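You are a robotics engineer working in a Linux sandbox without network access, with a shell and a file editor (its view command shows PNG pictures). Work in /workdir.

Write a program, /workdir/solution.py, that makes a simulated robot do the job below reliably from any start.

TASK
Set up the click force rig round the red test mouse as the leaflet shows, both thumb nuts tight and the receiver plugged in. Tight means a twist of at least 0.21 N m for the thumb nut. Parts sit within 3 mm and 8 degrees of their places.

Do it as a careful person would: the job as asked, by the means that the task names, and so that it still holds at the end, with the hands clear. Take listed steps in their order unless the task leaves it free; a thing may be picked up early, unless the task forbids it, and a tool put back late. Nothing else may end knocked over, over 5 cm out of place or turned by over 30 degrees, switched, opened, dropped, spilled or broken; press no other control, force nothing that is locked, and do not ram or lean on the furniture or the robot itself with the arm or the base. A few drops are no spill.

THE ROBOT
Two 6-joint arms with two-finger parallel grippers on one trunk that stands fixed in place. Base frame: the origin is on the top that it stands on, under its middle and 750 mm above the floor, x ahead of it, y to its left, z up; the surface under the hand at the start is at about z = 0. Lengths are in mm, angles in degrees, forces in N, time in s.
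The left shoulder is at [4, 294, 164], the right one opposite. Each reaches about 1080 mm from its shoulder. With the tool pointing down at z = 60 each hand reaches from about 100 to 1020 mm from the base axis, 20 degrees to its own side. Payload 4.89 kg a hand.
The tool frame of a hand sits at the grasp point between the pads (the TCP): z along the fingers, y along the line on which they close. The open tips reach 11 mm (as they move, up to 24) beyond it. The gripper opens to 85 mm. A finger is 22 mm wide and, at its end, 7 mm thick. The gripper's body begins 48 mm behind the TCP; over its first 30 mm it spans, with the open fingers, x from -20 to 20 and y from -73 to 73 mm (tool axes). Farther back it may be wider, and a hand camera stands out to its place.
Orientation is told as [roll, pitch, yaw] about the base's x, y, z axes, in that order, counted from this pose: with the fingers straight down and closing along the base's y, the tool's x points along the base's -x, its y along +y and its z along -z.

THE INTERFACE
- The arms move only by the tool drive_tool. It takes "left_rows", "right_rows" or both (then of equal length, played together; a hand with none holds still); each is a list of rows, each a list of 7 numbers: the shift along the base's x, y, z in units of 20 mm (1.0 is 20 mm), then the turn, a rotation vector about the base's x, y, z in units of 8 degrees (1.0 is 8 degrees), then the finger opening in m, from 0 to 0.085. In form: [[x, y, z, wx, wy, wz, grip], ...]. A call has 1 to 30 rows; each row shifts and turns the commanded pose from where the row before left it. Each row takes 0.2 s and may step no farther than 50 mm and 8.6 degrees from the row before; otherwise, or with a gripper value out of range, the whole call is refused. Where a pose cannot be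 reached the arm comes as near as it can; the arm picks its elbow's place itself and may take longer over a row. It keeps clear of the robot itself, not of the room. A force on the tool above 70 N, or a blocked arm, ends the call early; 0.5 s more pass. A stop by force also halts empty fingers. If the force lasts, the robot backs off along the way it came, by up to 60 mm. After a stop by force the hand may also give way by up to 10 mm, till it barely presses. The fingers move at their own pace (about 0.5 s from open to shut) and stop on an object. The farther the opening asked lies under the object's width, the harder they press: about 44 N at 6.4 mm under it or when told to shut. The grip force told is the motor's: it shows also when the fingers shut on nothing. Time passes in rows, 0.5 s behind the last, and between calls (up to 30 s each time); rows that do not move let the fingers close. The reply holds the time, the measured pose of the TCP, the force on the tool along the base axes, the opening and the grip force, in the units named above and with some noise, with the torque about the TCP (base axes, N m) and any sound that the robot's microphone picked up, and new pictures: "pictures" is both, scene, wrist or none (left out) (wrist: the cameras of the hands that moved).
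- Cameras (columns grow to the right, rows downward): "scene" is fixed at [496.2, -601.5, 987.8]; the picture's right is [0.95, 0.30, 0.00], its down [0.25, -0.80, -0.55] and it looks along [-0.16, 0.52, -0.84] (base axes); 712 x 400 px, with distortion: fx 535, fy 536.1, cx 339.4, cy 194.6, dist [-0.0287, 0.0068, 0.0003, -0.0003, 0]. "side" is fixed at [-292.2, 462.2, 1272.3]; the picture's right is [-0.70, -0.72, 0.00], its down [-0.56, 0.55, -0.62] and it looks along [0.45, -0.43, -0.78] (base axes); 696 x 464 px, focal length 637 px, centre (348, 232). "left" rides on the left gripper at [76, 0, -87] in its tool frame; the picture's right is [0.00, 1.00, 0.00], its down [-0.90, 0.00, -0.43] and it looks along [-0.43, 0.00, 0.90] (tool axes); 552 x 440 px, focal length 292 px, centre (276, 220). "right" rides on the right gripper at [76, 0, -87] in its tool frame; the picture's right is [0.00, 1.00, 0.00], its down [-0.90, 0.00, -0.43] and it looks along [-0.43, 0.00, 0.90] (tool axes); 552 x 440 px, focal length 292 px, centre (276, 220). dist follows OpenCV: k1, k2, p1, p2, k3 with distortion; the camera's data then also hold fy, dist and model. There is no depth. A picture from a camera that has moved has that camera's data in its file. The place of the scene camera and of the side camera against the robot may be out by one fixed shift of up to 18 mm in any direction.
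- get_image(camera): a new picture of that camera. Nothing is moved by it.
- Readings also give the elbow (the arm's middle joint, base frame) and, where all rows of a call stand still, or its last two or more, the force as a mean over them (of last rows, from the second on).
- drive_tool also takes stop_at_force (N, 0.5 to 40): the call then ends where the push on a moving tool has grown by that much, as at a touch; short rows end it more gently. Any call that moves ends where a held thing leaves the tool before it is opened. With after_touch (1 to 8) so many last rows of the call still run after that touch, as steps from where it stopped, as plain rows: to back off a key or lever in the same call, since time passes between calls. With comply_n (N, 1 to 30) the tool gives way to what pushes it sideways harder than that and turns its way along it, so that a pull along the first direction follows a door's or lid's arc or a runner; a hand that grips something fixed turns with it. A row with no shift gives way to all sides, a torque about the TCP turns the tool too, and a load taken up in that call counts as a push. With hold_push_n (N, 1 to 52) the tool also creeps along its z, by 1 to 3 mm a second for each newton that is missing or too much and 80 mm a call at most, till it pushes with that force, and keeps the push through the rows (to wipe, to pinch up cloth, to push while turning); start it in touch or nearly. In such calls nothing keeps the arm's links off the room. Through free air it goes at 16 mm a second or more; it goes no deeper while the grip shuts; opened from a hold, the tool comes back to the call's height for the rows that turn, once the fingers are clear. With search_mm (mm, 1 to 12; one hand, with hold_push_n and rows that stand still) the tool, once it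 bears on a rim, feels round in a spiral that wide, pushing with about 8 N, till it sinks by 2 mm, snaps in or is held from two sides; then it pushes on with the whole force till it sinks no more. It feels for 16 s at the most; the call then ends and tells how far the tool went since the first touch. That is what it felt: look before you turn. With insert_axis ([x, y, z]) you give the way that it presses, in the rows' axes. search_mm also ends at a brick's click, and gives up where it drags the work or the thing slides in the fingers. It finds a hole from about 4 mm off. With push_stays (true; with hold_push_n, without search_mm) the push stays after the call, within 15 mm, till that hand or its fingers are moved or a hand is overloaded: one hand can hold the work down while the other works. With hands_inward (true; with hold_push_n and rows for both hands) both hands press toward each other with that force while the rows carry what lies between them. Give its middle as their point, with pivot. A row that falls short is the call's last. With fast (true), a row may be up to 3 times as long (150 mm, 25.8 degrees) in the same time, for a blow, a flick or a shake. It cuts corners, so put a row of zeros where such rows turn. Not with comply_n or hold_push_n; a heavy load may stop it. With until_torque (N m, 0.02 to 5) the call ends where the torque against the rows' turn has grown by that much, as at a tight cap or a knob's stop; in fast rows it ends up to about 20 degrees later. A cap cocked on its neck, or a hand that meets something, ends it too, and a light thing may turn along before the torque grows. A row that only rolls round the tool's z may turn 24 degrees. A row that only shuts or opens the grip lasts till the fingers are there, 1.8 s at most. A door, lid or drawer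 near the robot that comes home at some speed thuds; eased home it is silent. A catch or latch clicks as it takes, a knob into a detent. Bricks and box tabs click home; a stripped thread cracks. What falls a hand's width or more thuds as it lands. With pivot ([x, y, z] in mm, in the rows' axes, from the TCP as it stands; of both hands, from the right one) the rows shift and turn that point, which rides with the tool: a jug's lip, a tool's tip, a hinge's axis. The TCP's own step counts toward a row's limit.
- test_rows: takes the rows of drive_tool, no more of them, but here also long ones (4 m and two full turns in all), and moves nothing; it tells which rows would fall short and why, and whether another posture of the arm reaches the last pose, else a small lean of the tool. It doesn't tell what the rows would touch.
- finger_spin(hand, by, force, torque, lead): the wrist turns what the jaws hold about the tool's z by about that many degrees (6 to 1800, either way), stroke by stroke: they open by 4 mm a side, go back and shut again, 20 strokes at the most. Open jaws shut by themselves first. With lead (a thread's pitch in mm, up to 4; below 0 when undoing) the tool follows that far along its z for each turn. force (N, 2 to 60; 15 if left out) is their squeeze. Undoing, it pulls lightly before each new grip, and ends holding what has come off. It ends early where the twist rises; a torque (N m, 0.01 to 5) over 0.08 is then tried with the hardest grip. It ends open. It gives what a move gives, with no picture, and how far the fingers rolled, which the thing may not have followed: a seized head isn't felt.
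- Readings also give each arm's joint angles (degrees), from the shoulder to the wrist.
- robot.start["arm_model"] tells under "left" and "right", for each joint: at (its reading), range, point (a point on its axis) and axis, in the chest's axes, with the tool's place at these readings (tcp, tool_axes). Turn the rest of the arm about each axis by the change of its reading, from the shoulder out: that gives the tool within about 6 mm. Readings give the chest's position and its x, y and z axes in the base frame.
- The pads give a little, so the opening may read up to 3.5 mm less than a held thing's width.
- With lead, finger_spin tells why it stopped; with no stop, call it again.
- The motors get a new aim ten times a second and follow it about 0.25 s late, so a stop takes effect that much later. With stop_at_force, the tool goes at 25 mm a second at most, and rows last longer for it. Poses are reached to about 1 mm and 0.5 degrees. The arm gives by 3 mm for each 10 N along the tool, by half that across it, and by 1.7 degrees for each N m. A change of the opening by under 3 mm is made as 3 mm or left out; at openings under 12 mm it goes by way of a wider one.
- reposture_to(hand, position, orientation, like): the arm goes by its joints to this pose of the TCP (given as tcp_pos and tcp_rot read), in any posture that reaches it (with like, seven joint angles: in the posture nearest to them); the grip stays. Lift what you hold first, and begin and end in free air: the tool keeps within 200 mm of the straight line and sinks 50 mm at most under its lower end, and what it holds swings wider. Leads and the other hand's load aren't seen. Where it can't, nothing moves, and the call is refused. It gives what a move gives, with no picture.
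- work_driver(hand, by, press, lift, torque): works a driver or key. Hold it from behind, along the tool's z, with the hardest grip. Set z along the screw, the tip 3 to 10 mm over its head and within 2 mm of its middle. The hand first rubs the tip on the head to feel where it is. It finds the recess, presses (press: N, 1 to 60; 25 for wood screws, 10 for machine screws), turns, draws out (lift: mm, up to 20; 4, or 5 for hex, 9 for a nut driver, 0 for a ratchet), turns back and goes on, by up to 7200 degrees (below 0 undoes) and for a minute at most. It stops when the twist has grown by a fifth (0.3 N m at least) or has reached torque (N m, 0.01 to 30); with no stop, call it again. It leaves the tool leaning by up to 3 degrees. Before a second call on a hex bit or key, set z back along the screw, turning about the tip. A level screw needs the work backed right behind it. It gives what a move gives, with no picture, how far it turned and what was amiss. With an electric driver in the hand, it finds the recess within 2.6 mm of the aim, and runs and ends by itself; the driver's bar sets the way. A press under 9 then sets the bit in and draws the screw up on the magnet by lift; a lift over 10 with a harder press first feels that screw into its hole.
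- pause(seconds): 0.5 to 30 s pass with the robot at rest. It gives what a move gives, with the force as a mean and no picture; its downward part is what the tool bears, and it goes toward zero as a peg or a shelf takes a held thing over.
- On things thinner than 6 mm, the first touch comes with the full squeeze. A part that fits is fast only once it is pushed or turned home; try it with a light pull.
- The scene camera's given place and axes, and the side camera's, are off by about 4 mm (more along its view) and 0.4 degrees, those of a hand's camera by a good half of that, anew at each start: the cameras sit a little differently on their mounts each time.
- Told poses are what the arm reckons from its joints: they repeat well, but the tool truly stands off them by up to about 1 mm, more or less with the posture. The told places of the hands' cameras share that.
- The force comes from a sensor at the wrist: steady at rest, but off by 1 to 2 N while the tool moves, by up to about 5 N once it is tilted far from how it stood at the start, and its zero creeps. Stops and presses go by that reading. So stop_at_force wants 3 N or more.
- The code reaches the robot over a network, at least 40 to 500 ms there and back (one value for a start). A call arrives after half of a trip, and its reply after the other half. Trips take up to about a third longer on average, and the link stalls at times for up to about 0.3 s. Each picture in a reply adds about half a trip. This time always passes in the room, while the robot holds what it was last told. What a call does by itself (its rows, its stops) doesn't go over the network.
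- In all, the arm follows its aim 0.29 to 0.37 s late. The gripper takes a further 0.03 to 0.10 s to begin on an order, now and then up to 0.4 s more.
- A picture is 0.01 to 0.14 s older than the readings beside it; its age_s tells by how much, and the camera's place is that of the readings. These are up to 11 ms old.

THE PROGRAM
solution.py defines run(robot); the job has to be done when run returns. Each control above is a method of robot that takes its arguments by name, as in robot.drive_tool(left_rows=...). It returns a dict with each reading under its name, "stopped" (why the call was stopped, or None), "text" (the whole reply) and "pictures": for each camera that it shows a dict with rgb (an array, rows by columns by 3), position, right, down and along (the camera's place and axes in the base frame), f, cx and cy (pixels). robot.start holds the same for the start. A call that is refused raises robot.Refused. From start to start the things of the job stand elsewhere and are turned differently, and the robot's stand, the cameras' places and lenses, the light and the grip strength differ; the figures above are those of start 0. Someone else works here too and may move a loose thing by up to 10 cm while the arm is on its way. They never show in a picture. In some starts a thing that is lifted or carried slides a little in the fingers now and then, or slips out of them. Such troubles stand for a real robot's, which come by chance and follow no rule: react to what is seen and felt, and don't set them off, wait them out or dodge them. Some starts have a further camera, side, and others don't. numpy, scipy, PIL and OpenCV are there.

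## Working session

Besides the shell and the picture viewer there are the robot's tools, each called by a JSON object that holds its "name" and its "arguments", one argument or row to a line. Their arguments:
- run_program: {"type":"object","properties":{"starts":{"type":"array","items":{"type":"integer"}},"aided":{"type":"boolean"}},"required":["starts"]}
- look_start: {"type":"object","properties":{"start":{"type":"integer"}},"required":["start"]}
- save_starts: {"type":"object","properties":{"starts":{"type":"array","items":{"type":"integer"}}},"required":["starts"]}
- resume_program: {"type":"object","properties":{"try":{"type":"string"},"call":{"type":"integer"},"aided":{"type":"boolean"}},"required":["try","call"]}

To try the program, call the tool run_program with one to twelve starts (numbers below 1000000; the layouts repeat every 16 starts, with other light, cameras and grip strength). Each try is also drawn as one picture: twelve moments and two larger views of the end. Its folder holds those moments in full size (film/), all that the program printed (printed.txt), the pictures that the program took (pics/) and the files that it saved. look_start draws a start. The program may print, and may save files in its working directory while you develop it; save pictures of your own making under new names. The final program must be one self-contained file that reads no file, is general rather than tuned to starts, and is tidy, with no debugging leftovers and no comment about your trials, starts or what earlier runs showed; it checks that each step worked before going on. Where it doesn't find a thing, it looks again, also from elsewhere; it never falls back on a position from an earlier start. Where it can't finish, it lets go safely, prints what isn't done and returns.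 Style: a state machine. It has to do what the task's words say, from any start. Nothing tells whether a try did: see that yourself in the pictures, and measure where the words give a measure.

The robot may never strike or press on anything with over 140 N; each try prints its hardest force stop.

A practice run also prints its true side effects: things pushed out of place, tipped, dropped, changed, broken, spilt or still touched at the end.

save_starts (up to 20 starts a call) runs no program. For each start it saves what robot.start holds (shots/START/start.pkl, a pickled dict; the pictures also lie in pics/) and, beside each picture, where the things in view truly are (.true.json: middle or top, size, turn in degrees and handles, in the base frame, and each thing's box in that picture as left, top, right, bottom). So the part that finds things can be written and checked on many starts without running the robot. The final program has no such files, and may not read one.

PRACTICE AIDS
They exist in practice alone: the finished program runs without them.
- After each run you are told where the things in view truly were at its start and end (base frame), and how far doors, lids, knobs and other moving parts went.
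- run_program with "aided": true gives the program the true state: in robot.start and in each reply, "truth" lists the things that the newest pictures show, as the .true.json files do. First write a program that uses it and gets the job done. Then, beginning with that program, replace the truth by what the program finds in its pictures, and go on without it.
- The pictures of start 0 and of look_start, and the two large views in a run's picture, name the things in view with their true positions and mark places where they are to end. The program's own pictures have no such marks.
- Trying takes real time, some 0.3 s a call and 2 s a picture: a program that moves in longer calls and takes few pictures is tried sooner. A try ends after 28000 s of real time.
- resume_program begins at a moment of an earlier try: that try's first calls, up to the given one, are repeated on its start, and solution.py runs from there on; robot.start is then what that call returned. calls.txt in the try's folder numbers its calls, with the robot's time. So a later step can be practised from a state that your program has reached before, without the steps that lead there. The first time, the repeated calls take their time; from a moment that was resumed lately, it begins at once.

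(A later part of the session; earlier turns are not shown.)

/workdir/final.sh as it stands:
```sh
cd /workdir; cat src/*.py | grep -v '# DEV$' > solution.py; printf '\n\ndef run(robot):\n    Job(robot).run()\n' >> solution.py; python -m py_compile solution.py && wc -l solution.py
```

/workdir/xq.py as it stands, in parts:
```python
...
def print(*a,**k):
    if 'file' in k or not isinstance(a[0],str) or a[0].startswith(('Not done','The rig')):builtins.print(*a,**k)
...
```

{"name": "run_program", "arguments": {
  "starts": [1628,1629,1630,1631,1632,1633,1634,1635,1636,1637,1638,1639],
  "aided": true
}}

```text
start 1628: the program ran to its end; ended at 1378 s after 547 calls; force stops 0; side effects: none; picture: runs/042_start1628/film.png
truly, at the start (base frame, mm): locating pin middle [576.0, 297.0, 14.0], turned 124.0 degrees; locating pin middle [211.0, 174.0, 14.0], turned -99.0 degrees; locating pin middle [215.0, 56.0, 14.0], turned -77.0 degrees; locating pin middle [140.0, 258.0, 14.0], turned -60.0 degrees; red test mouse middle [416.0, 211.0, 16.0], turned -67.0 degrees; guide bridge middle [257.0, -280.0, 6.0], turned 132.0 degrees; spacer middle [517.0, 350.0, 20.0], turned 100.0 degrees; guide bush middle [468.0, 333.0, 10.0], turned -128.0 degrees; plunger middle [449.0, 156.0, 8.0], turned -133.0 degrees; ring weight middle [467.0, 18.0, 9.0], turned -96.0 degrees; spacer middle [393.0, 367.0, 20.0], turned -113.0 degrees; guide bush middle [209.0, 214.0, 10.0], turned 73.0 degrees; plunger middle [188.0, 377.0, 8.0], turned 70.0 degrees; ring weight middle [447.0, -140.0, 9.0], turned 113.0 degrees; red receiver middle [378.0, -118.0, 26.0], turned -91.0 degrees; thumb nut middle [380.0, -348.0, 8.0], turned -137.0 degrees
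truly, at the end (base frame, mm): locating pin middle [402.0, 47.0, 19.0], turned 34.0 degrees; locating pin middle [312.0, 48.0, 19.0], turned -99.0 degrees; locating pin middle [313.0, -8.0, 19.0], turned -33.0 degrees; red test mouse middle [358.0, 21.0, 30.0], turned -90.0 degrees; guide bridge middle [384.0, 20.0, 60.0], turned 90.0 degrees; spacer middle [385.0, 98.0, 34.0], turned 101.0 degrees; guide bush middle [385.0, 35.0, 65.0], turned -119.0 degrees; plunger middle [386.0, 36.0, 74.0], turned -36.0 degrees; ring weight middle [386.0, 36.0, 93.0], turned -64.0 degrees; spacer middle [385.0, -58.0, 34.0], turned -113.0 degrees; guide bush middle [385.0, 5.0, 65.0], turned 132.0 degrees; plunger middle [385.0, 4.0, 75.0], turned 137.0 degrees; ring weight middle [384.0, 4.0, 93.0], turned 82.0 degrees; red receiver middle [321.0, -58.0, 38.0], turned -90.0 degrees; thumb nut middle [385.0, -58.0, 73.0], turned -160.0 degrees; thumb nut middle [385.0, 98.0, 73.0], turned 62.0 degrees
The rig is set up.
547 calls real 1242 cpu 102

start 1629: the program ran to its end; ended at 1217 s after 566 calls; force stops 0; side effects: none; picture: runs/042_start1629/film.png
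truly, at the start (base frame, mm): locating pin middle [449.0, 288.0, 14.0], turned 82.0 degrees; locating pin middle [234.0, 131.0, 14.0], turned 170.0 degrees; red test mouse middle [448.0, 220.0, 16.0], turned 82.0 degrees; guide bridge middle [398.0, -158.0, 6.0], turned -4.0 degrees; spacer middle [58.0, 253.0, 20.0], turned -35.0 degrees; guide bush middle [198.0, -30.0, 10.0], turned 61.0 degrees; plunger middle [542.0, 317.0, 8.0], turned 109.0 degrees; ring weight middle [499.0, -285.0, 9.0], turned -56.0 degrees; spacer middle [451.0, 83.0, 20.0], turned 149.0 degrees; guide bush middle [440.0, 457.0, 10.0], turned -18.0 degrees; plunger middle [407.0, 392.0, 8.0], turned 76.0 degrees; ring weight middle [482.0, -41.0, 9.0], turned 134.0 degrees; red receiver middle [210.0, -122.0, 26.0], turned -68.0 degrees; thumb nut middle [504.0, -363.0, 8.0], turned 128.0 degrees; thumb nut middle [223.0, 20.0, 8.0], turned 164.0 degrees; leaflet middle [619.0, 20.0, 133.0], turned -90.0 degrees
truly, at the end (base frame, mm): locating pin middle [312.0, 48.0, 19.0], turned 31.0 degrees; locating pin middle [402.0, 46.0, 19.0], turned 67.0 degrees; locating pin middle [312.0, -8.0, 19.0], turned 124.0 degrees; red test mouse middle [357.0, 20.0, 30.0], turned -90.0 degrees; guide bridge middle [384.0, 20.0, 60.0], turned 90.0 degrees; spacer middle [385.0, 98.0, 34.0], turned -35.0 degrees; guide bush middle [385.0, 36.0, 65.0], turned 68.0 degrees; plunger middle [385.0, 5.0, 75.0], turned 159.0 degrees; ring weight middle [386.0, 4.0, 93.0], turned 76.0 degrees; spacer middle [384.0, -58.0, 34.0], turned 150.0 degrees; guide bush middle [385.0, 5.0, 65.0], turned 173.0 degrees; plunger middle [386.0, 36.0, 74.0], turned 67.0 degrees; ring weight middle [386.0, 35.0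, 92.0], turned 29.0 degrees; red receiver middle [322.0, -58.0, 38.0], turned -90.0 degrees; thumb nut middle [385.0, -58.0, 73.0], turned 106.0 degrees; thumb nut middle [385.0, 98.0, 73.0], turned 139.0 degrees
The rig is set up.
566 calls real 1141 cpu 105

start 1630: the program ran to its end; ended at 1367 s after 530 calls; force stops 0; side effects: none; picture: runs/042_start1630/film.png
truly, at the start (base frame, mm): locating pin middle [326.0, 201.0, 14.0], turned -128.0 degrees; locating pin middle [384.0, 205.0, 14.0], turned 143.0 degrees; locating pin middle [148.0, 77.0, 14.0], turned -111.0 degrees; locating pin middle [440.0, 218.0, 14.0], turned -167.0 degrees; red test mouse middle [143.0, -27.0, 16.0], turned -88.0 degrees; guide bridge middle [346.0, -470.0, 6.0], turned -90.0 degrees; spacer middle [403.0, -114.0, 20.0], turned -171.0 degrees; guide bush middle [218.0, 299.0, 10.0], turned 63.0 degrees; plunger middle [490.0, 175.0, 8.0], turned -102.0 degrees; ring weight middle [377.0, -337.0, 9.0], turned 90.0 degrees; spacer middle [231.0, 234.0, 20.0], turned -148.0 degrees; guide bush middle [379.0, -9.0, 10.0], turned -34.0 degrees; plunger middle [109.0, -119.0, 8.0], turned 110.0 degrees; ring weight middle [407.0, -267.0, 9.0], turned 65.0 degrees; red receiver middle [254.0, -298.0, 26.0], turned -93.0 degrees; thumb nut middle [472.0, -449.0, 8.0], turned -174.0 degrees
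truly, at the end (base frame, mm): locating pin middle [352.0, -104.0, 19.0], turned -143.0 degrees; locating pin middle [262.0, -102.0, 19.0], turned 143.0 degrees; locating pin middle [263.0, -158.0, 19.0], turned -111.0 degrees; locating pin middle [352.0, -157.0, 19.0], turned 148.0 degrees; red test mouse middle [308.0, -130.0, 30.0], turned -90.0 degrees; guide bridge middle [335.0, -130.0, 60.0], turned -90.0 degrees; spacer middle [335.0, -51.0, 34.0], turned -170.0 degrees; guide bush middle [335.0, -145.0, 65.0], turned 27.0 degrees; plunger middle [335.0, -145.0, 75.0], turned -156.0 degrees; ring weight middle [335.0, -145.0, 93.0], turned -157.0 degrees; spacer middle [335.0, -207.0, 34.0], turned -145.0 degrees; guide bush middle [335.0, -114.0, 65.0], turned -22.0 degrees; plunger middle [336.0, -114.0, 74.0], turned 66.0 degrees; ring weight middle [337.0, -114.0, 93.0], turned 139.0 degrees; red receiver middle [273.0, -208.0, 38.0], turned -90.0 degrees; thumb nut middle [335.0, -208.0, 73.0], turned 162.0 degrees
The rig is set up.
530 calls real 1231 cpu 99

start 1631: the program ran to its end; ended at 1214 s after 561 calls; force stops 0; side effects: none; picture: runs/042_start1631/film.png
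truly, at the start (base frame, mm): locating pin middle [536.0, 252.0, 14.0], turned 40.0 degrees; locating pin middle [233.0, -107.0, 14.0], turned -18.0 degrees; locating pin middle [166.0, -71.0, 14.0], turned -23.0 degrees; locating pin middle [556.0, 211.0, 14.0], turned -59.0 degrees; red test mouse middle [416.0, 134.0, 16.0], turned -15.0 degrees; guide bridge middle [568.0, -396.0, 6.0], turned -27.0 degrees; spacer middle [389.0, 291.0, 20.0], turned 48.0 degrees; guide bush middle [98.0, 64.0, 10.0], turned -5.0 degrees; plunger middle [170.0, -223.0, 8.0], turned -6.0 degrees; ring weight middle [232.0, -169.0, 9.0], turned 167.0 degrees; spacer middle [306.0, 332.0, 20.0], turned -88.0 degrees; guide bush middle [212.0, -6.0, 10.0], turned -91.0 degrees; plunger middle [173.0, 157.0, 8.0], turned 84.0 degrees; ring weight middle [450.0, -194.0, 9.0], turned 17.0 degrees; red receiver middle [236.0, -265.0, 26.0], turned -81.0 degrees; thumb nut middle [356.0, -246.0, 8.0], turned -142.0 degrees
truly, at the end (base frame, mm): locating pin middle [402.0, -107.0, 19.0], turned 9.0 degrees; locating pin middle [312.0, -52.0, 19.0], turned -18.0 degrees; locating pin middle [312.0, -108.0, 19.0], turned -23.0 degrees; locating pin middle [402.0, -53.0, 19.0], turned -179.0 degrees; red test mouse middle [357.0, -79.0, 30.0], turned -90.0 degrees; guide bridge middle [384.0, -80.0, 60.0], turned 90.0 degrees; spacer middle [386.0, -158.0, 34.0], turned 48.0 degrees; guide bush middle [385.0, -95.0, 65.0], turned -5.0 degrees; plunger middle [385.0, -64.0, 74.0], turned 53.0 degrees; ring weight middle [385.0, -64.0, 93.0], turned 167.0 degrees; spacer middle [385.0, -2.0, 34.0], turned -89.0 degrees; guide bush middle [385.0, -65.0, 65.0], turned -91.0 degrees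; plunger middle [385.0, -95.0, 74.0], turned 141.0 degrees; ring weight middle [384.0, -95.0, 93.0], turned -42.0 degrees; red receiver middle [322.0, -158.0, 38.0], turned -90.0 degrees; thumb nut middle [385.0, -158.0, 73.0], turned -165.0 degrees
The rig is set up.
561 calls real 1188 cpu 115

start 1632: the program ran to its end; ended at 1336 s after 585 calls; force stops 0; side effects: none; picture: runs/042_start1632/film.png
truly, at the start (base frame, mm): locating pin middle [357.0, 187.0, 14.0], turned -51.0 degrees; locating pin middle [359.0, 269.0, 14.0], turned 97.0 degrees; locating pin middle [357.0, 119.0, 14.0], turned -136.0 degrees; locating pin middle [231.0, -179.0, 14.0], turned -77.0 degrees; red test mouse middle [416.0, 35.0, 16.0], turned -90.0 degrees; guide bridge middle [409.0, -414.0, 6.0], turned -148.0 degrees; spacer middle [108.0, 45.0, 20.0], turned 165.0 degrees; guide bush middle [342.0, 316.0, 10.0], turned -45.0 degrees; plunger middle [135.0, -60.0, 8.0], turned 147.0 degrees; ring weight middle [170.0, -155.0, 9.0], turned 152.0 degrees; spacer middle [202.0, 45.0, 20.0], turned 65.0 degrees; guide bush middle [233.0, -100.0, 10.0], turned -131.0 degrees; plunger middle [360.0, -282.0, 8.0], turned 119.0 degrees; ring weight middle [283.0, -317.0, 9.0], turned -82.0 degrees; red receiver middle [260.0, -238.0, 26.0], turned -89.0 degrees; thumb nut middle [244.0, -46.0, 8.0], turned 11.0 degrees
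truly, at the end (base frame, mm): locating pin middle [313.0, -102.0, 19.0], turned -51.0 degrees; locating pin middle [402.0, -156.0, 19.0], turned 52.0 degrees; locating pin middle [402.0, -103.0, 19.0], turned -151.0 degrees; locating pin middle [313.0, -158.0, 19.0], turned -137.0 degrees; red test mouse middle [358.0, -130.0, 30.0], turned -91.0 degrees; guide bridge middle [385.0, -130.0, 60.0], turned -90.0 degrees; spacer middle [385.0, -52.0, 34.0], turned 164.0 degrees; guide bush middle [385.0, -115.0, 65.0], turned -41.0 degrees; plunger middle [386.0, -145.0, 75.0], turned 141.0 degrees; ring weight middle [385.0, -145.0, 93.0], turned 158.0 degrees; spacer middle [385.0, -208.0, 34.0], turned 64.0 degrees; guide bush middle [385.0, -145.0, 65.0], turned -162.0 degrees; plunger middle [385.0, -114.0, 74.0], turned 36.0 degrees; ring weight middle [385.0, -114.0, 93.0], turned -6.0 degrees; red receiver middle [322.0, -208.0, 37.0], turned -90.0 degrees; thumb nut middle [385.0, -208.0, 73.0], turned -25.0 degrees
The rig is set up.
585 calls real 1257 cpu 134

start 1633: the program ran to its end; ended at 1581 s after 574 calls; force stops 0; side effects: none; picture: runs/042_start1633/film.png
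truly, at the start (base frame, mm): locating pin middle [542.0, 189.0, 14.0], turned 64.0 degrees; locating pin middle [488.0, 369.0, 14.0], turned 83.0 degrees; locating pin middle [349.0, 163.0, 14.0], turned -44.0 degrees; locating pin middle [481.0, 8.0, 14.0], turned -85.0 degrees; red test mouse middle [401.0, 69.0, 16.0], turned -68.0 degrees; guide bridge middle [167.0, -419.0, 6.0], turned -70.0 degrees; spacer middle [599.0, 223.0, 20.0], turned 47.0 degrees; guide bush middle [323.0, 331.0, 10.0], turned 91.0 degrees; plunger middle [191.0, 231.0, 8.0], turned -74.0 degrees; ring weight middle [284.0, -414.0, 9.0], turned -106.0 degrees; spacer middle [290.0, 285.0, 20.0], turned -98.0 degrees; guide bush middle [227.0, -22.0, 10.0], turned 123.0 degrees; plunger middle [157.0, -41.0, 8.0], turned -177.0 degrees; ring weight middle [185.0, -221.0, 9.0], turned -4.0 degrees; red receiver middle [292.0, -229.0, 26.0], turned -72.0 degrees; thumb nut middle [386.0, -314.0, 8.0], turned 83.0 degrees
truly, at the end (base frame, mm): locating pin middle [313.0, -52.0, 19.0], turned -71.0 degrees; locating pin middle [312.0, -108.0, 19.0], turned 53.0 degrees; locating pin middle [401.0, -54.0, 19.0], turned -59.0 degrees; locating pin middle [402.0, -107.0, 19.0], turned -130.0 degrees; red test mouse middle [358.0, -80.0, 30.0], turned -90.0 degrees; guide bridge middle [384.0, -80.0, 60.0], turned -90.0 degrees; spacer middle [385.0, -159.0, 34.0], turned 47.0 degrees; guide bush middle [385.0, -95.0, 65.0], turned 68.0 degrees; plunger middle [386.0, -96.0, 74.0], turned -141.0 degrees; ring weight middle [386.0, -66.0, 93.0], turned -106.0 degrees; spacer middle [385.0, -2.0, 34.0], turned -98.0 degrees; guide bush middle [385.0, -65.0, 65.0], turned 117.0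 degrees; plunger middle [386.0, -65.0, 74.0], turned 114.0 degrees; ring weight middle [386.0, -96.0, 93.0], turned 23.0 degrees; red receiver middle [322.0, -158.0, 38.0], turned -90.0 degrees; thumb nut middle [385.0, -158.0, 73.0], turned 55.0 degrees
The rig is set up.
574 calls real 1319 cpu 105

start 1634: the program ran to its end; ended at 1249 s after 579 calls; force stops 0; side effects: none; picture: runs/042_start1634/film.png
truly, at the start (base frame, mm): locating pin middle [49.0, 215.0, 14.0], turned -43.0 degrees; locating pin middle [398.0, 358.0, 14.0], turned -57.0 degrees; locating pin middle [98.0, 129.0, 14.0], turned -65.0 degrees; locating pin middle [323.0, 255.0, 14.0], turned 157.0 degrees; red test mouse middle [412.0, 187.0, 16.0], turned 2.0 degrees; guide bridge middle [506.0, -399.0, 6.0], turned 67.0 degrees; spacer middle [427.0, -1.0, 20.0], turned -135.0 degrees; guide bush middle [218.0, 107.0, 10.0], turned 19.0 degrees; plunger middle [157.0, 62.0, 8.0], turned -164.0 degrees; ring weight middle [320.0, -201.0, 9.0], turned 108.0 degrees; spacer middle [307.0, 93.0, 20.0], turned -117.0 degrees; guide bush middle [235.0, 361.0, 10.0], turned -173.0 degrees; plunger middle [523.0, 277.0, 8.0], turned -66.0 degrees; ring weight middle [145.0, -9.0, 9.0], turned 11.0 degrees; red receiver middle [193.0, -165.0, 26.0], turned -74.0 degrees; thumb nut middle [184.0, -339.0, 8.0], turned -76.0 degrees
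truly, at the end (base frame, mm): locating pin middle [263.0, -58.0, 19.0], turned -43.0 degrees; locating pin middle [352.0, -4.0, 19.0], turned -72.0 degrees; locating pin middle [263.0, -2.0, 19.0], turned -66.0 degrees; locating pin middle [352.0, -57.0, 19.0], turned 112.0 degrees; red test mouse middle [308.0, -30.0, 30.0], turned -90.0 degrees; guide bridge middle [334.0, -30.0, 60.0], turned 90.0 degrees; spacer middle [336.0, 48.0, 34.0], turned -136.0 degrees; guide bush middle [335.0, -45.0, 65.0], turned 2.0 degrees; plunger middle [336.0, -15.0, 74.0], turned 110.0 degrees; ring weight middle [337.0, -44.0, 93.0], turned 77.0 degrees; spacer middle [335.0, -108.0, 34.0], turned -119.0 degrees; guide bush middle [335.0, -15.0, 65.0], turned -171.0 degrees; plunger middle [336.0, -45.0, 74.0], turned -171.0 degrees; ring weight middle [337.0, -16.0, 93.0], turned 59.0 degrees; red receiver middle [272.0, -108.0, 38.0], turned -90.0 degrees; thumb nut middle [335.0, -108.0, 73.0], turned -99.0 degrees
The rig is set up.
579 calls real 1210 cpu 132

start 1635: the program ran to its end; ended at 1473 s after 609 calls; force stops 0; side effects: none; picture: runs/042_start1635/film.png
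truly, at the start (base frame, mm): locating pin middle [441.0, 106.0, 14.0], turned -110.0 degrees; locating pin middle [423.0, 313.0, 14.0], turned 7.0 degrees; locating pin middle [141.0, 76.0, 14.0], turned -21.0 degrees; locating pin middle [131.0, 214.0, 14.0], turned 89.0 degrees; red test mouse middle [363.0, 68.0, 16.0], turned 82.0 degrees; guide bridge middle [424.0, -275.0, 6.0], turned -79.0 degrees; spacer middle [145.0, 167.0, 20.0], turned -1.0 degrees; guide bush middle [158.0, 249.0, 10.0], turned 37.0 degrees; plunger middle [70.0, 151.0, 8.0], turned 32.0 degrees; ring weight middle [255.0, -424.0, 9.0], turned 77.0 degrees; spacer middle [378.0, 158.0, 20.0], turned -152.0 degrees; guide bush middle [268.0, 337.0, 10.0], turned 81.0 degrees; plunger middle [167.0, -146.0, 8.0], turned -53.0 degrees; ring weight middle [362.0, -314.0, 9.0], turned -75.0 degrees; red receiver middle [278.0, -293.0, 26.0], turned -73.0 degrees; thumb nut middle [507.0, -312.0, 8.0], turned 109.0 degrees
truly, at the end (base frame, mm): locating pin middle [351.0, -106.0, 19.0], turned -155.0 degrees; locating pin middle [352.0, -53.0, 19.0], turned -8.0 degrees; locating pin middle [262.0, -108.0, 19.0], turned -20.0 degrees; locating pin middle [262.0, -52.0, 19.0], turned 30.0 degrees; red test mouse middle [308.0, -80.0, 30.0], turned -90.0 degrees; guide bridge middle [335.0, -80.0, 60.0], turned -90.0 degrees; spacer middle [335.0, -157.0, 34.0], turned -7.0 degrees; guide bush middle [335.0, -64.0, 65.0], turned 29.0 degrees; plunger middle [335.0, -64.0, 74.0], turned -47.0 degrees; ring weight middle [334.0, -96.0, 93.0], turned 47.0 degrees; spacer middle [335.0, -2.0, 34.0], turned -156.0 degrees; guide bush middle [335.0, -95.0, 65.0], turned 112.0 degrees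; plunger middle [335.0, -96.0, 75.0], turned 159.0 degrees; ring weight middle [335.0, -63.0, 93.0], turned 2.0 degrees; red receiver middle [272.0, -157.0, 38.0], turned -90.0 degrees; thumb nut middle [335.0, -2.0, 73.0], turned 85.0 degrees
The rig is set up.
609 calls real 1333 cpu 135

start 1636: the program ran to its end; ended at 1866 s after 912 calls; force stops 0; side effects: none; picture: runs/042_start1636/film.png
truly, at the start (base frame, mm): locating pin middle [152.0, -21.0, 14.0], turned 67.0 degrees; locating pin middle [480.0, 53.0, 14.0], turned -12.0 degrees; locating pin middle [381.0, 160.0, 14.0], turned 86.0 degrees; locating pin middle [472.0, -114.0, 14.0], turned -132.0 degrees; red test mouse middle [564.0, 242.0, 16.0], turned 88.0 degrees; guide bridge middle [472.0, -268.0, 6.0], turned 91.0 degrees; spacer middle [147.0, 275.0, 20.0], turned 139.0 degrees; guide bush middle [169.0, 66.0, 10.0], turned -162.0 degrees; plunger middle [437.0, 122.0, 8.0], turned -80.0 degrees; ring weight middle [575.0, -381.0, 9.0], turned -80.0 degrees; spacer middle [402.0, 200.0, 20.0], turned 118.0 degrees; guide bush middle [207.0, -85.0, 10.0], turned 180.0 degrees; plunger middle [337.0, 326.0, 8.0], turned 100.0 degrees; ring weight middle [357.0, -402.0, 9.0], turned 141.0 degrees; red receiver middle [340.0, -246.0, 26.0], turned -65.0 degrees; thumb nut middle [202.0, -139.0, 8.0], turned 77.0 degrees
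truly, at the end (base frame, mm): locating pin middle [313.0, -108.0, 19.0], turned 90.0 degrees; locating pin middle [313.0, -52.0, 19.0], turned -12.0 degrees; locating pin middle [402.0, -53.0, 19.0], turned 26.0 degrees; locating pin middle [402.0, -106.0, 19.0], turned -146.0 degrees; red test mouse middle [357.0, -80.0, 30.0], turned -90.0 degrees; guide bridge middle [384.0, -79.0, 60.0], turned 90.0 degrees; spacer middle [385.0, -157.0, 34.0], turned 139.0 degrees; guide bush middle [385.0, -64.0, 65.0], turned -156.0 degrees; plunger middle [384.0, -95.0, 74.0], turned 158.0 degrees; ring weight middle [384.0, -95.0, 93.0], turned 97.0 degrees; spacer middle [385.0, -2.0, 34.0], turned 116.0 degrees; guide bush middle [385.0, -95.0, 65.0], turned 135.0 degrees; plunger middle [386.0, -64.0, 74.0], turned 38.0 degrees; ring weight middle [386.0, -64.0, 93.0], turned 43.0 degrees; red receiver middle [323.0, -158.0, 38.0], turned -90.0 degrees; thumb nut middle [385.0, -2.0, 73.0], turned 53.0 degrees
The rig is set up.
912 calls real 1644 cpu 141

start 1637: the program ran to its end; ended at 1241 s after 551 calls; force stops 0; side effects: none; picture: runs/042_start1637/film.png
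truly, at the start (base frame, mm): locating pin middle [459.0, 211.0, 14.0], turned -10.0 degrees; locating pin middle [353.0, 72.0, 14.0], turned 105.0 degrees; locating pin middle [253.0, -25.0, 14.0], turned -175.0 degrees; locating pin middle [191.0, -2.0, 14.0], turned 80.0 degrees; red test mouse middle [425.0, 117.0, 16.0], turned -155.0 degrees; guide bridge middle [442.0, -374.0, 6.0], turned -146.0 degrees; spacer middle [399.0, 273.0, 20.0], turned 37.0 degrees; guide bush middle [400.0, 209.0, 10.0], turned -55.0 degrees; plunger middle [365.0, 346.0, 8.0], turned 49.0 degrees; ring weight middle [209.0, -367.0, 9.0], turned 138.0 degrees; spacer middle [112.0, 44.0, 20.0], turned 170.0 degrees; guide bush middle [205.0, 136.0, 10.0], turned -2.0 degrees; plunger middle [248.0, -137.0, 8.0], turned 55.0 degrees; ring weight middle [288.0, -311.0, 9.0], turned -147.0 degrees; red receiver middle [206.0, -219.0, 26.0], turned -95.0 degrees; thumb nut middle [427.0, -261.0, 8.0], turned 117.0 degrees
truly, at the end (base frame, mm): locating pin middle [401.0, -54.0, 19.0], turned -24.0 degrees; locating pin middle [402.0, -106.0, 19.0], turned 61.0 degrees; locating pin middle [313.0, -108.0, 19.0], turned 125.0 degrees; locating pin middle [312.0, -52.0, 19.0], turned 80.0 degrees; red test mouse middle [358.0, -80.0, 30.0], turned -90.0 degrees; guide bridge middle [384.0, -80.0, 60.0], turned -90.0 degrees; spacer middle [385.0, -158.0, 34.0], turned 36.0 degrees; guide bush middle [385.0, -65.0, 65.0], turned -59.0 degrees; plunger middle [386.0, -65.0, 74.0], turned 35.0 degrees; ring weight middle [385.0, -97.0, 93.0], turned -179.0 degrees; spacer middle [386.0, -2.0, 34.0], turned 169.0 degrees; guide bush middle [385.0, -96.0, 65.0], turned 66.0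 degrees; plunger middle [385.0, -97.0, 74.0], turned 158.0 degrees; ring weight middle [386.0, -65.0, 93.0], turned -147.0 degrees; red receiver middle [322.0, -158.0, 38.0], turned -91.0 degrees; thumb nut middle [385.0, -2.0, 73.0], turned 93.0 degrees
The rig is set up.
551 calls real 1200 cpu 101

start 1638: the program ran to its end; ended at 1384 s after 609 calls; force stops 0; side effects: none; picture: runs/042_start1638/film.png
truly, at the start (base frame, mm): locating pin middle [190.0, 158.0, 14.0], turned -31.0 degrees; locating pin middle [390.0, 90.0, 14.0], turned 106.0 degrees; red test mouse middle [224.0, 452.0, 16.0], turned -127.0 degrees; guide bridge middle [354.0, -259.0, 6.0], turned -70.0 degrees; spacer middle [500.0, 266.0, 20.0], turned 178.0 degrees; guide bush middle [333.0, 208.0, 10.0], turned 139.0 degrees; plunger middle [127.0, 86.0, 8.0], turned -91.0 degrees; ring weight middle [-1.0, -75.0, 9.0], turned 112.0 degrees; spacer middle [368.0, 406.0, 20.0], turned 67.0 degrees; guide bush middle [155.0, 13.0, 10.0], turned 10.0 degrees; plunger middle [330.0, 299.0, 8.0], turned 169.0 degrees; ring weight middle [154.0, -102.0, 9.0], turned 155.0 degrees; red receiver middle [236.0, -214.0, 26.0], turned -61.0 degrees; thumb nut middle [79.0, -302.0, 8.0], turned -22.0 degrees; thumb nut middle [173.0, -295.0, 8.0], turned 107.0 degrees; leaflet middle [519.0, 20.0, 133.0], turned -90.0 degrees
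truly, at the end (base frame, mm): locating pin middle [302.0, 46.0, 19.0], turned -31.0 degrees; locating pin middle [212.0, 48.0, 19.0], turned -22.0 degrees; locating pin middle [213.0, -8.0, 19.0], turned 30.0 degrees; locating pin middle [302.0, -7.0, 19.0], turned 106.0 degrees; red test mouse middle [258.0, 20.0, 30.0], turned -90.0 degrees; guide bridge middle [284.0, 20.0, 60.0], turned -90.0 degrees; spacer middle [285.0, -58.0, 34.0], turned 11.0 degrees; guide bush middle [285.0, 5.0, 65.0], turned 94.0 degrees; plunger middle [285.0, 4.0, 75.0], turned -170.0 degrees; ring weight middle [285.0, 4.0, 93.0], turned 113.0 degrees; spacer middle [285.0, 98.0, 34.0], turned 67.0 degrees; guide bush middle [285.0, 35.0, 65.0], turned 145.0 degrees; plunger middle [285.0, 36.0, 74.0], turned 66.0 degrees; ring weight middle [286.0, 35.0, 93.0], turned 173.0 degrees; red receiver middle [222.0, -58.0, 38.0], turned -90.0 degrees; thumb nut middle [285.0, -58.0, 73.0], turned -48.0 degrees
The rig is set up.
609 calls real 1300 cpu 131

start 1639: the program ran to its end; ended at 1761 s after 807 calls; force stops 0; side effects: none; picture: runs/042_start1639/film.png
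truly, at the start (base frame, mm): locating pin middle [191.0, 141.0, 14.0], turned -21.0 degrees; locating pin middle [218.0, 60.0, 14.0], turned 124.0 degrees; locating pin middle [479.0, -84.0, 14.0], turned -115.0 degrees; locating pin middle [101.0, 147.0, 14.0], turned -4.0 degrees; red test mouse middle [227.0, 344.0, 16.0], turned -120.0 degrees; guide bridge middle [566.0, -427.0, 6.0], turned 90.0 degrees; spacer middle [405.0, 107.0, 20.0], turned -14.0 degrees; guide bush middle [310.0, 44.0, 10.0], turned 53.0 degrees; plunger middle [392.0, 54.0, 8.0], turned -77.0 degrees; ring weight middle [254.0, -278.0, 9.0], turned -72.0 degrees; spacer middle [479.0, 106.0, 20.0], turned 84.0 degrees; guide bush middle [225.0, 10.0, 10.0], turned -126.0 degrees; plunger middle [120.0, 10.0, 8.0], turned 77.0 degrees; ring weight middle [422.0, -272.0, 9.0], turned -136.0 degrees; red receiver middle [244.0, -126.0, 26.0], turned -120.0 degrees; thumb nut middle [106.0, -275.0, 8.0], turned 65.0 degrees
truly, at the end (base frame, mm): locating pin middle [401.0, -107.0, 19.0], turned -67.0 degrees; locating pin middle [312.0, -108.0, 19.0], turned 123.0 degrees; locating pin middle [312.0, -52.0, 19.0], turned -4.0 degrees; red test mouse middle [357.0, -80.0, 30.0], turned -90.0 degrees; guide bridge middle [384.0, -80.0, 60.0], turned 90.0 degrees; spacer middle [385.0, -2.0, 34.0], turned -14.0 degrees; guide bush middle [385.0, -95.0, 65.0], turned 20.0 degrees; plunger middle [386.0, -96.0, 74.0], turned 174.0 degrees; ring weight middle [387.0, -97.0, 93.0], turned -143.0 degrees; spacer middle [385.0, -159.0, 34.0], turned 84.0 degrees; guide bush middle [385.0, -65.0, 65.0], turned -113.0 degrees; plunger middle [385.0, -64.0, 74.0], turned 33.0 degrees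; ring weight middle [385.0, -64.0, 93.0], turned 8.0 degrees; red receiver middle [322.0, -158.0, 38.0], turned -90.0 degrees; thumb nut middle [385.0, -2.0, 73.0], turned 40.0 degrees; thumb nut middle [385.0, -158.0, 73.0], turned 144.0 degrees
The rig is set up.
807 calls real 1544 cpu 155
```

```bash
cd /workdir; sh final.sh; cp solution.py clean_b42.py; grep -H "TROUBLE\| RES" runs/042*/notes.txt | sed 's/runs.042_start//; s/.notes.txt//' | sed -E 's/ 47.0 . \[[^]]*\] \[[^]]*\]//' | cut -c1-130
```

```text
2383 solution.py
1628:504  RES 1 0.95 [0.4 1.9 0.4] ok 386,36,93/-64/1 447,-140,9/113/0
1628:535  RES 2 0.95 [-1.  -1.3  0.4] ok 386,36,93/-64/2 384,4,93/82/2
1629:522  RES 1 0.95 [1.  0.9 0. ] ok 499,-285,9/-56/0 386,36,92/29/2
1629:555  RES 2 0.95 [ 0.6 -1.   0.5] ok 386,4,93/76/1 386,35,92/29/2
1630:492  RES 1 0.95 [1.7 1.6 0.2] ok 377,-337,9/90/0 337,-114,93/139/2
1630:523  RES 2 0.95 [ 0.  -0.4  1.2] ok 335,-145,93/-157/1 337,-114,93/139/2
1631:523  RES 1 0.95 [ 0.7  1.9 -0.1] ok 386,-64,93/167/1 450,-194,9/17/0
1631:555  RES 2 0.95 [-0.7 -0.3  0.2] ok 385,-64,93/167/1 384,-95,93/-42/1
1632:544  RES 1 0.95 [-0.2  1.5  0.4] ok 170,-155,9/152/0 385,-114,93/-6/0
1632:578  RES 2 0.95 [ 0.3 -0.7  1.2] ok 385,-145,93/158/1 385,-114,93/-6/0
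1633:432 TROUBLE the part has slid in the fingers
1633:532  RES 1 0.95 [0.7 0.8 0.3] ok 386,-65,93/-106/0 185,-221,9/-4/0
1633:568  RES 2 0.95 [ 0.4 -1.5  0.4] ok 386,-66,93/-106/2 386,-96,93/23/1
1634:540  RES 1 0.95 [1.  0.3 0.7] ok 320,-201,9/108/0 336,-15,93/60/1
1634:572  RES 2 0.95 [1.7 0.9 0.3] ok 337,-44,93/77/3 337,-16,93/59/2
1635:104 TROUBLE the left arm stopped on its way: stopped in row 1 (left hand): the held thing left the tool
1635:148 TROUBLE the part has slid in the fingers
1635:453 TROUBLE the part has slid in the fingers
1635:570  RES 1 0.95 [0.4 2.1 0.3] ok 255,-424,9/77/0 335,-63,93/3/1
1635:602  RES 2 0.95 [-0.8 -1.7  0.7] ok 334,-96,93/47/1 335,-63,93/2/1
1636:251 TROUBLE the part does not come up: stopped in row 6 (left hand): the held thing left the tool
1636:506  RES 1 0.95 [ 0.3 -5.  -0.7] BAD 575,-381,9/-80/0 385,-70,92/142/7
1636:637  RES 1 0.85 [-0.3  1.4  0.2] ok 575,-381,9/-80/0 385,-64,93/143/0
1636:671  RES 2 0.95 [ 0.3 -1.5  0.8] ok 385,-96,93/57/2 382,-71,89/144/13
1636:696  RES 1 0.85 [-3.5 -5.9 -3.5] BAD 385,-96,93/57/2 382,-71,89/144/13
1636:834 TROUBLE the part does not come up: stopped in row 10 (left hand): the held thing left the tool
1636:868  RES 1 0.75 [ 0.7  1.9 -0. ] ok 211,-13,10/4/90 386,-64,93/43/2
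1636:905  RES 2 0.95 [-1.3 -0.5  0.6] ok 384,-95,93/97/1 386,-64,93/43/2
1637:508  RES 1 0.95 [1.4 0.3 0.2] ok 209,-367,9/138/0 386,-65,93/-147/2
1637:545  RES 2 0.95 [-0.6 -2.2  0.7] ok 385,-97,93/-179/2 386,-65,93/-147/2
1638:256 TROUBLE the fingers met something on their way down
1638:567  RES 1 0.95 [0.5 0.7 0.5] ok -1,-75,9/112/0 286,35,93/173/1
1638:602  RES 2 0.95 [-0.2 -1.2  0.7] ok 285,4,93/113/0 286,35,93/173/1
1639:540  RES 1 0.95 [-0.   0.9  0. ] ok 385,-65,93/-121/1 422,-272,9/-136/0
1639:571  RES 2 0.95 [ 0.8 -1.5  0.8] ok 384,-73,89/-122/14 386,-96,93/113/2
1639:596  RES 1 0.95 [-0.9 -7.1 -3.3] BAD 384,-73,89/-122/14 386,-96,93/113/2
1639:762  RES 1 0.85 [ 0.1  1.9 -0.4] ok 181,-20,9/-111/0 385,-64,93/8/2
1639:795  RES 2 0.95 [ 1.6 -2.1  0. ] ok 387,-97,93/-143/2 385,-64,93/8/2
```

```bash
cd /workdir && cat > an43.py <<'E'
import re,glob,numpy as np,sys
from scipy.stats import norm
from scipy.optimize import minimize
rows=[]
for f in sorted(sum([glob.glob('runs/%s*/notes.txt'%p) for p in sys.argv[1:]],[])):
    for l in open(f):
        if ' RES' in l:
            o=np.array(re.findall(r'\[(.*?)\]',l)[2].split(),float);s=1 if 'RES 1' in l else -1
            if np.hypot(*o[:2])>3.6:continue
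            for t in re.findall(r'(-?\d+),(-?\d+),(\d+)/',l):
                t=np.array(t,float)
                d=np.array([(t[0]-35+25)%50-25,(t[1]-20-s*14.5+25)%50-25,t[2]-93])
                if np.abs(d-o).max()<2.2:rows.append(np.r_[o[0],s*o[1],o[2],d[0],s*d[1],d[2]])
r=np.array(rows);print(len(r))
for k in range(3):
    nll=lambda p:-np.log(norm.cdf((r[:,3+k]+.5-p[0]-p[1]*r[:,k])/abs(p[2]))-norm.cdf((r[:,3+k]-.5-p[0]-p[1]*r[:,k])/abs(p[2]))+1e-6).sum()
    print('xyz'[k],minimize(nll,[0,1,.4],method='Nelder-Mead').x.round(2),np.abs(r[:,3+k]-r[:,k]).max().round(1))
print(np.unique(r[:,5],return_counts=True))
E
python an43.py 040 041 042
```

```text
230
x [0.1  0.94 0.09] 0.7
y [0.09 0.95 0.11] 0.7
z [-0.24  0.39  0.21] 1.6
(array([-1.,  0.,  1.]), array([ 39, 190,   1]))
```

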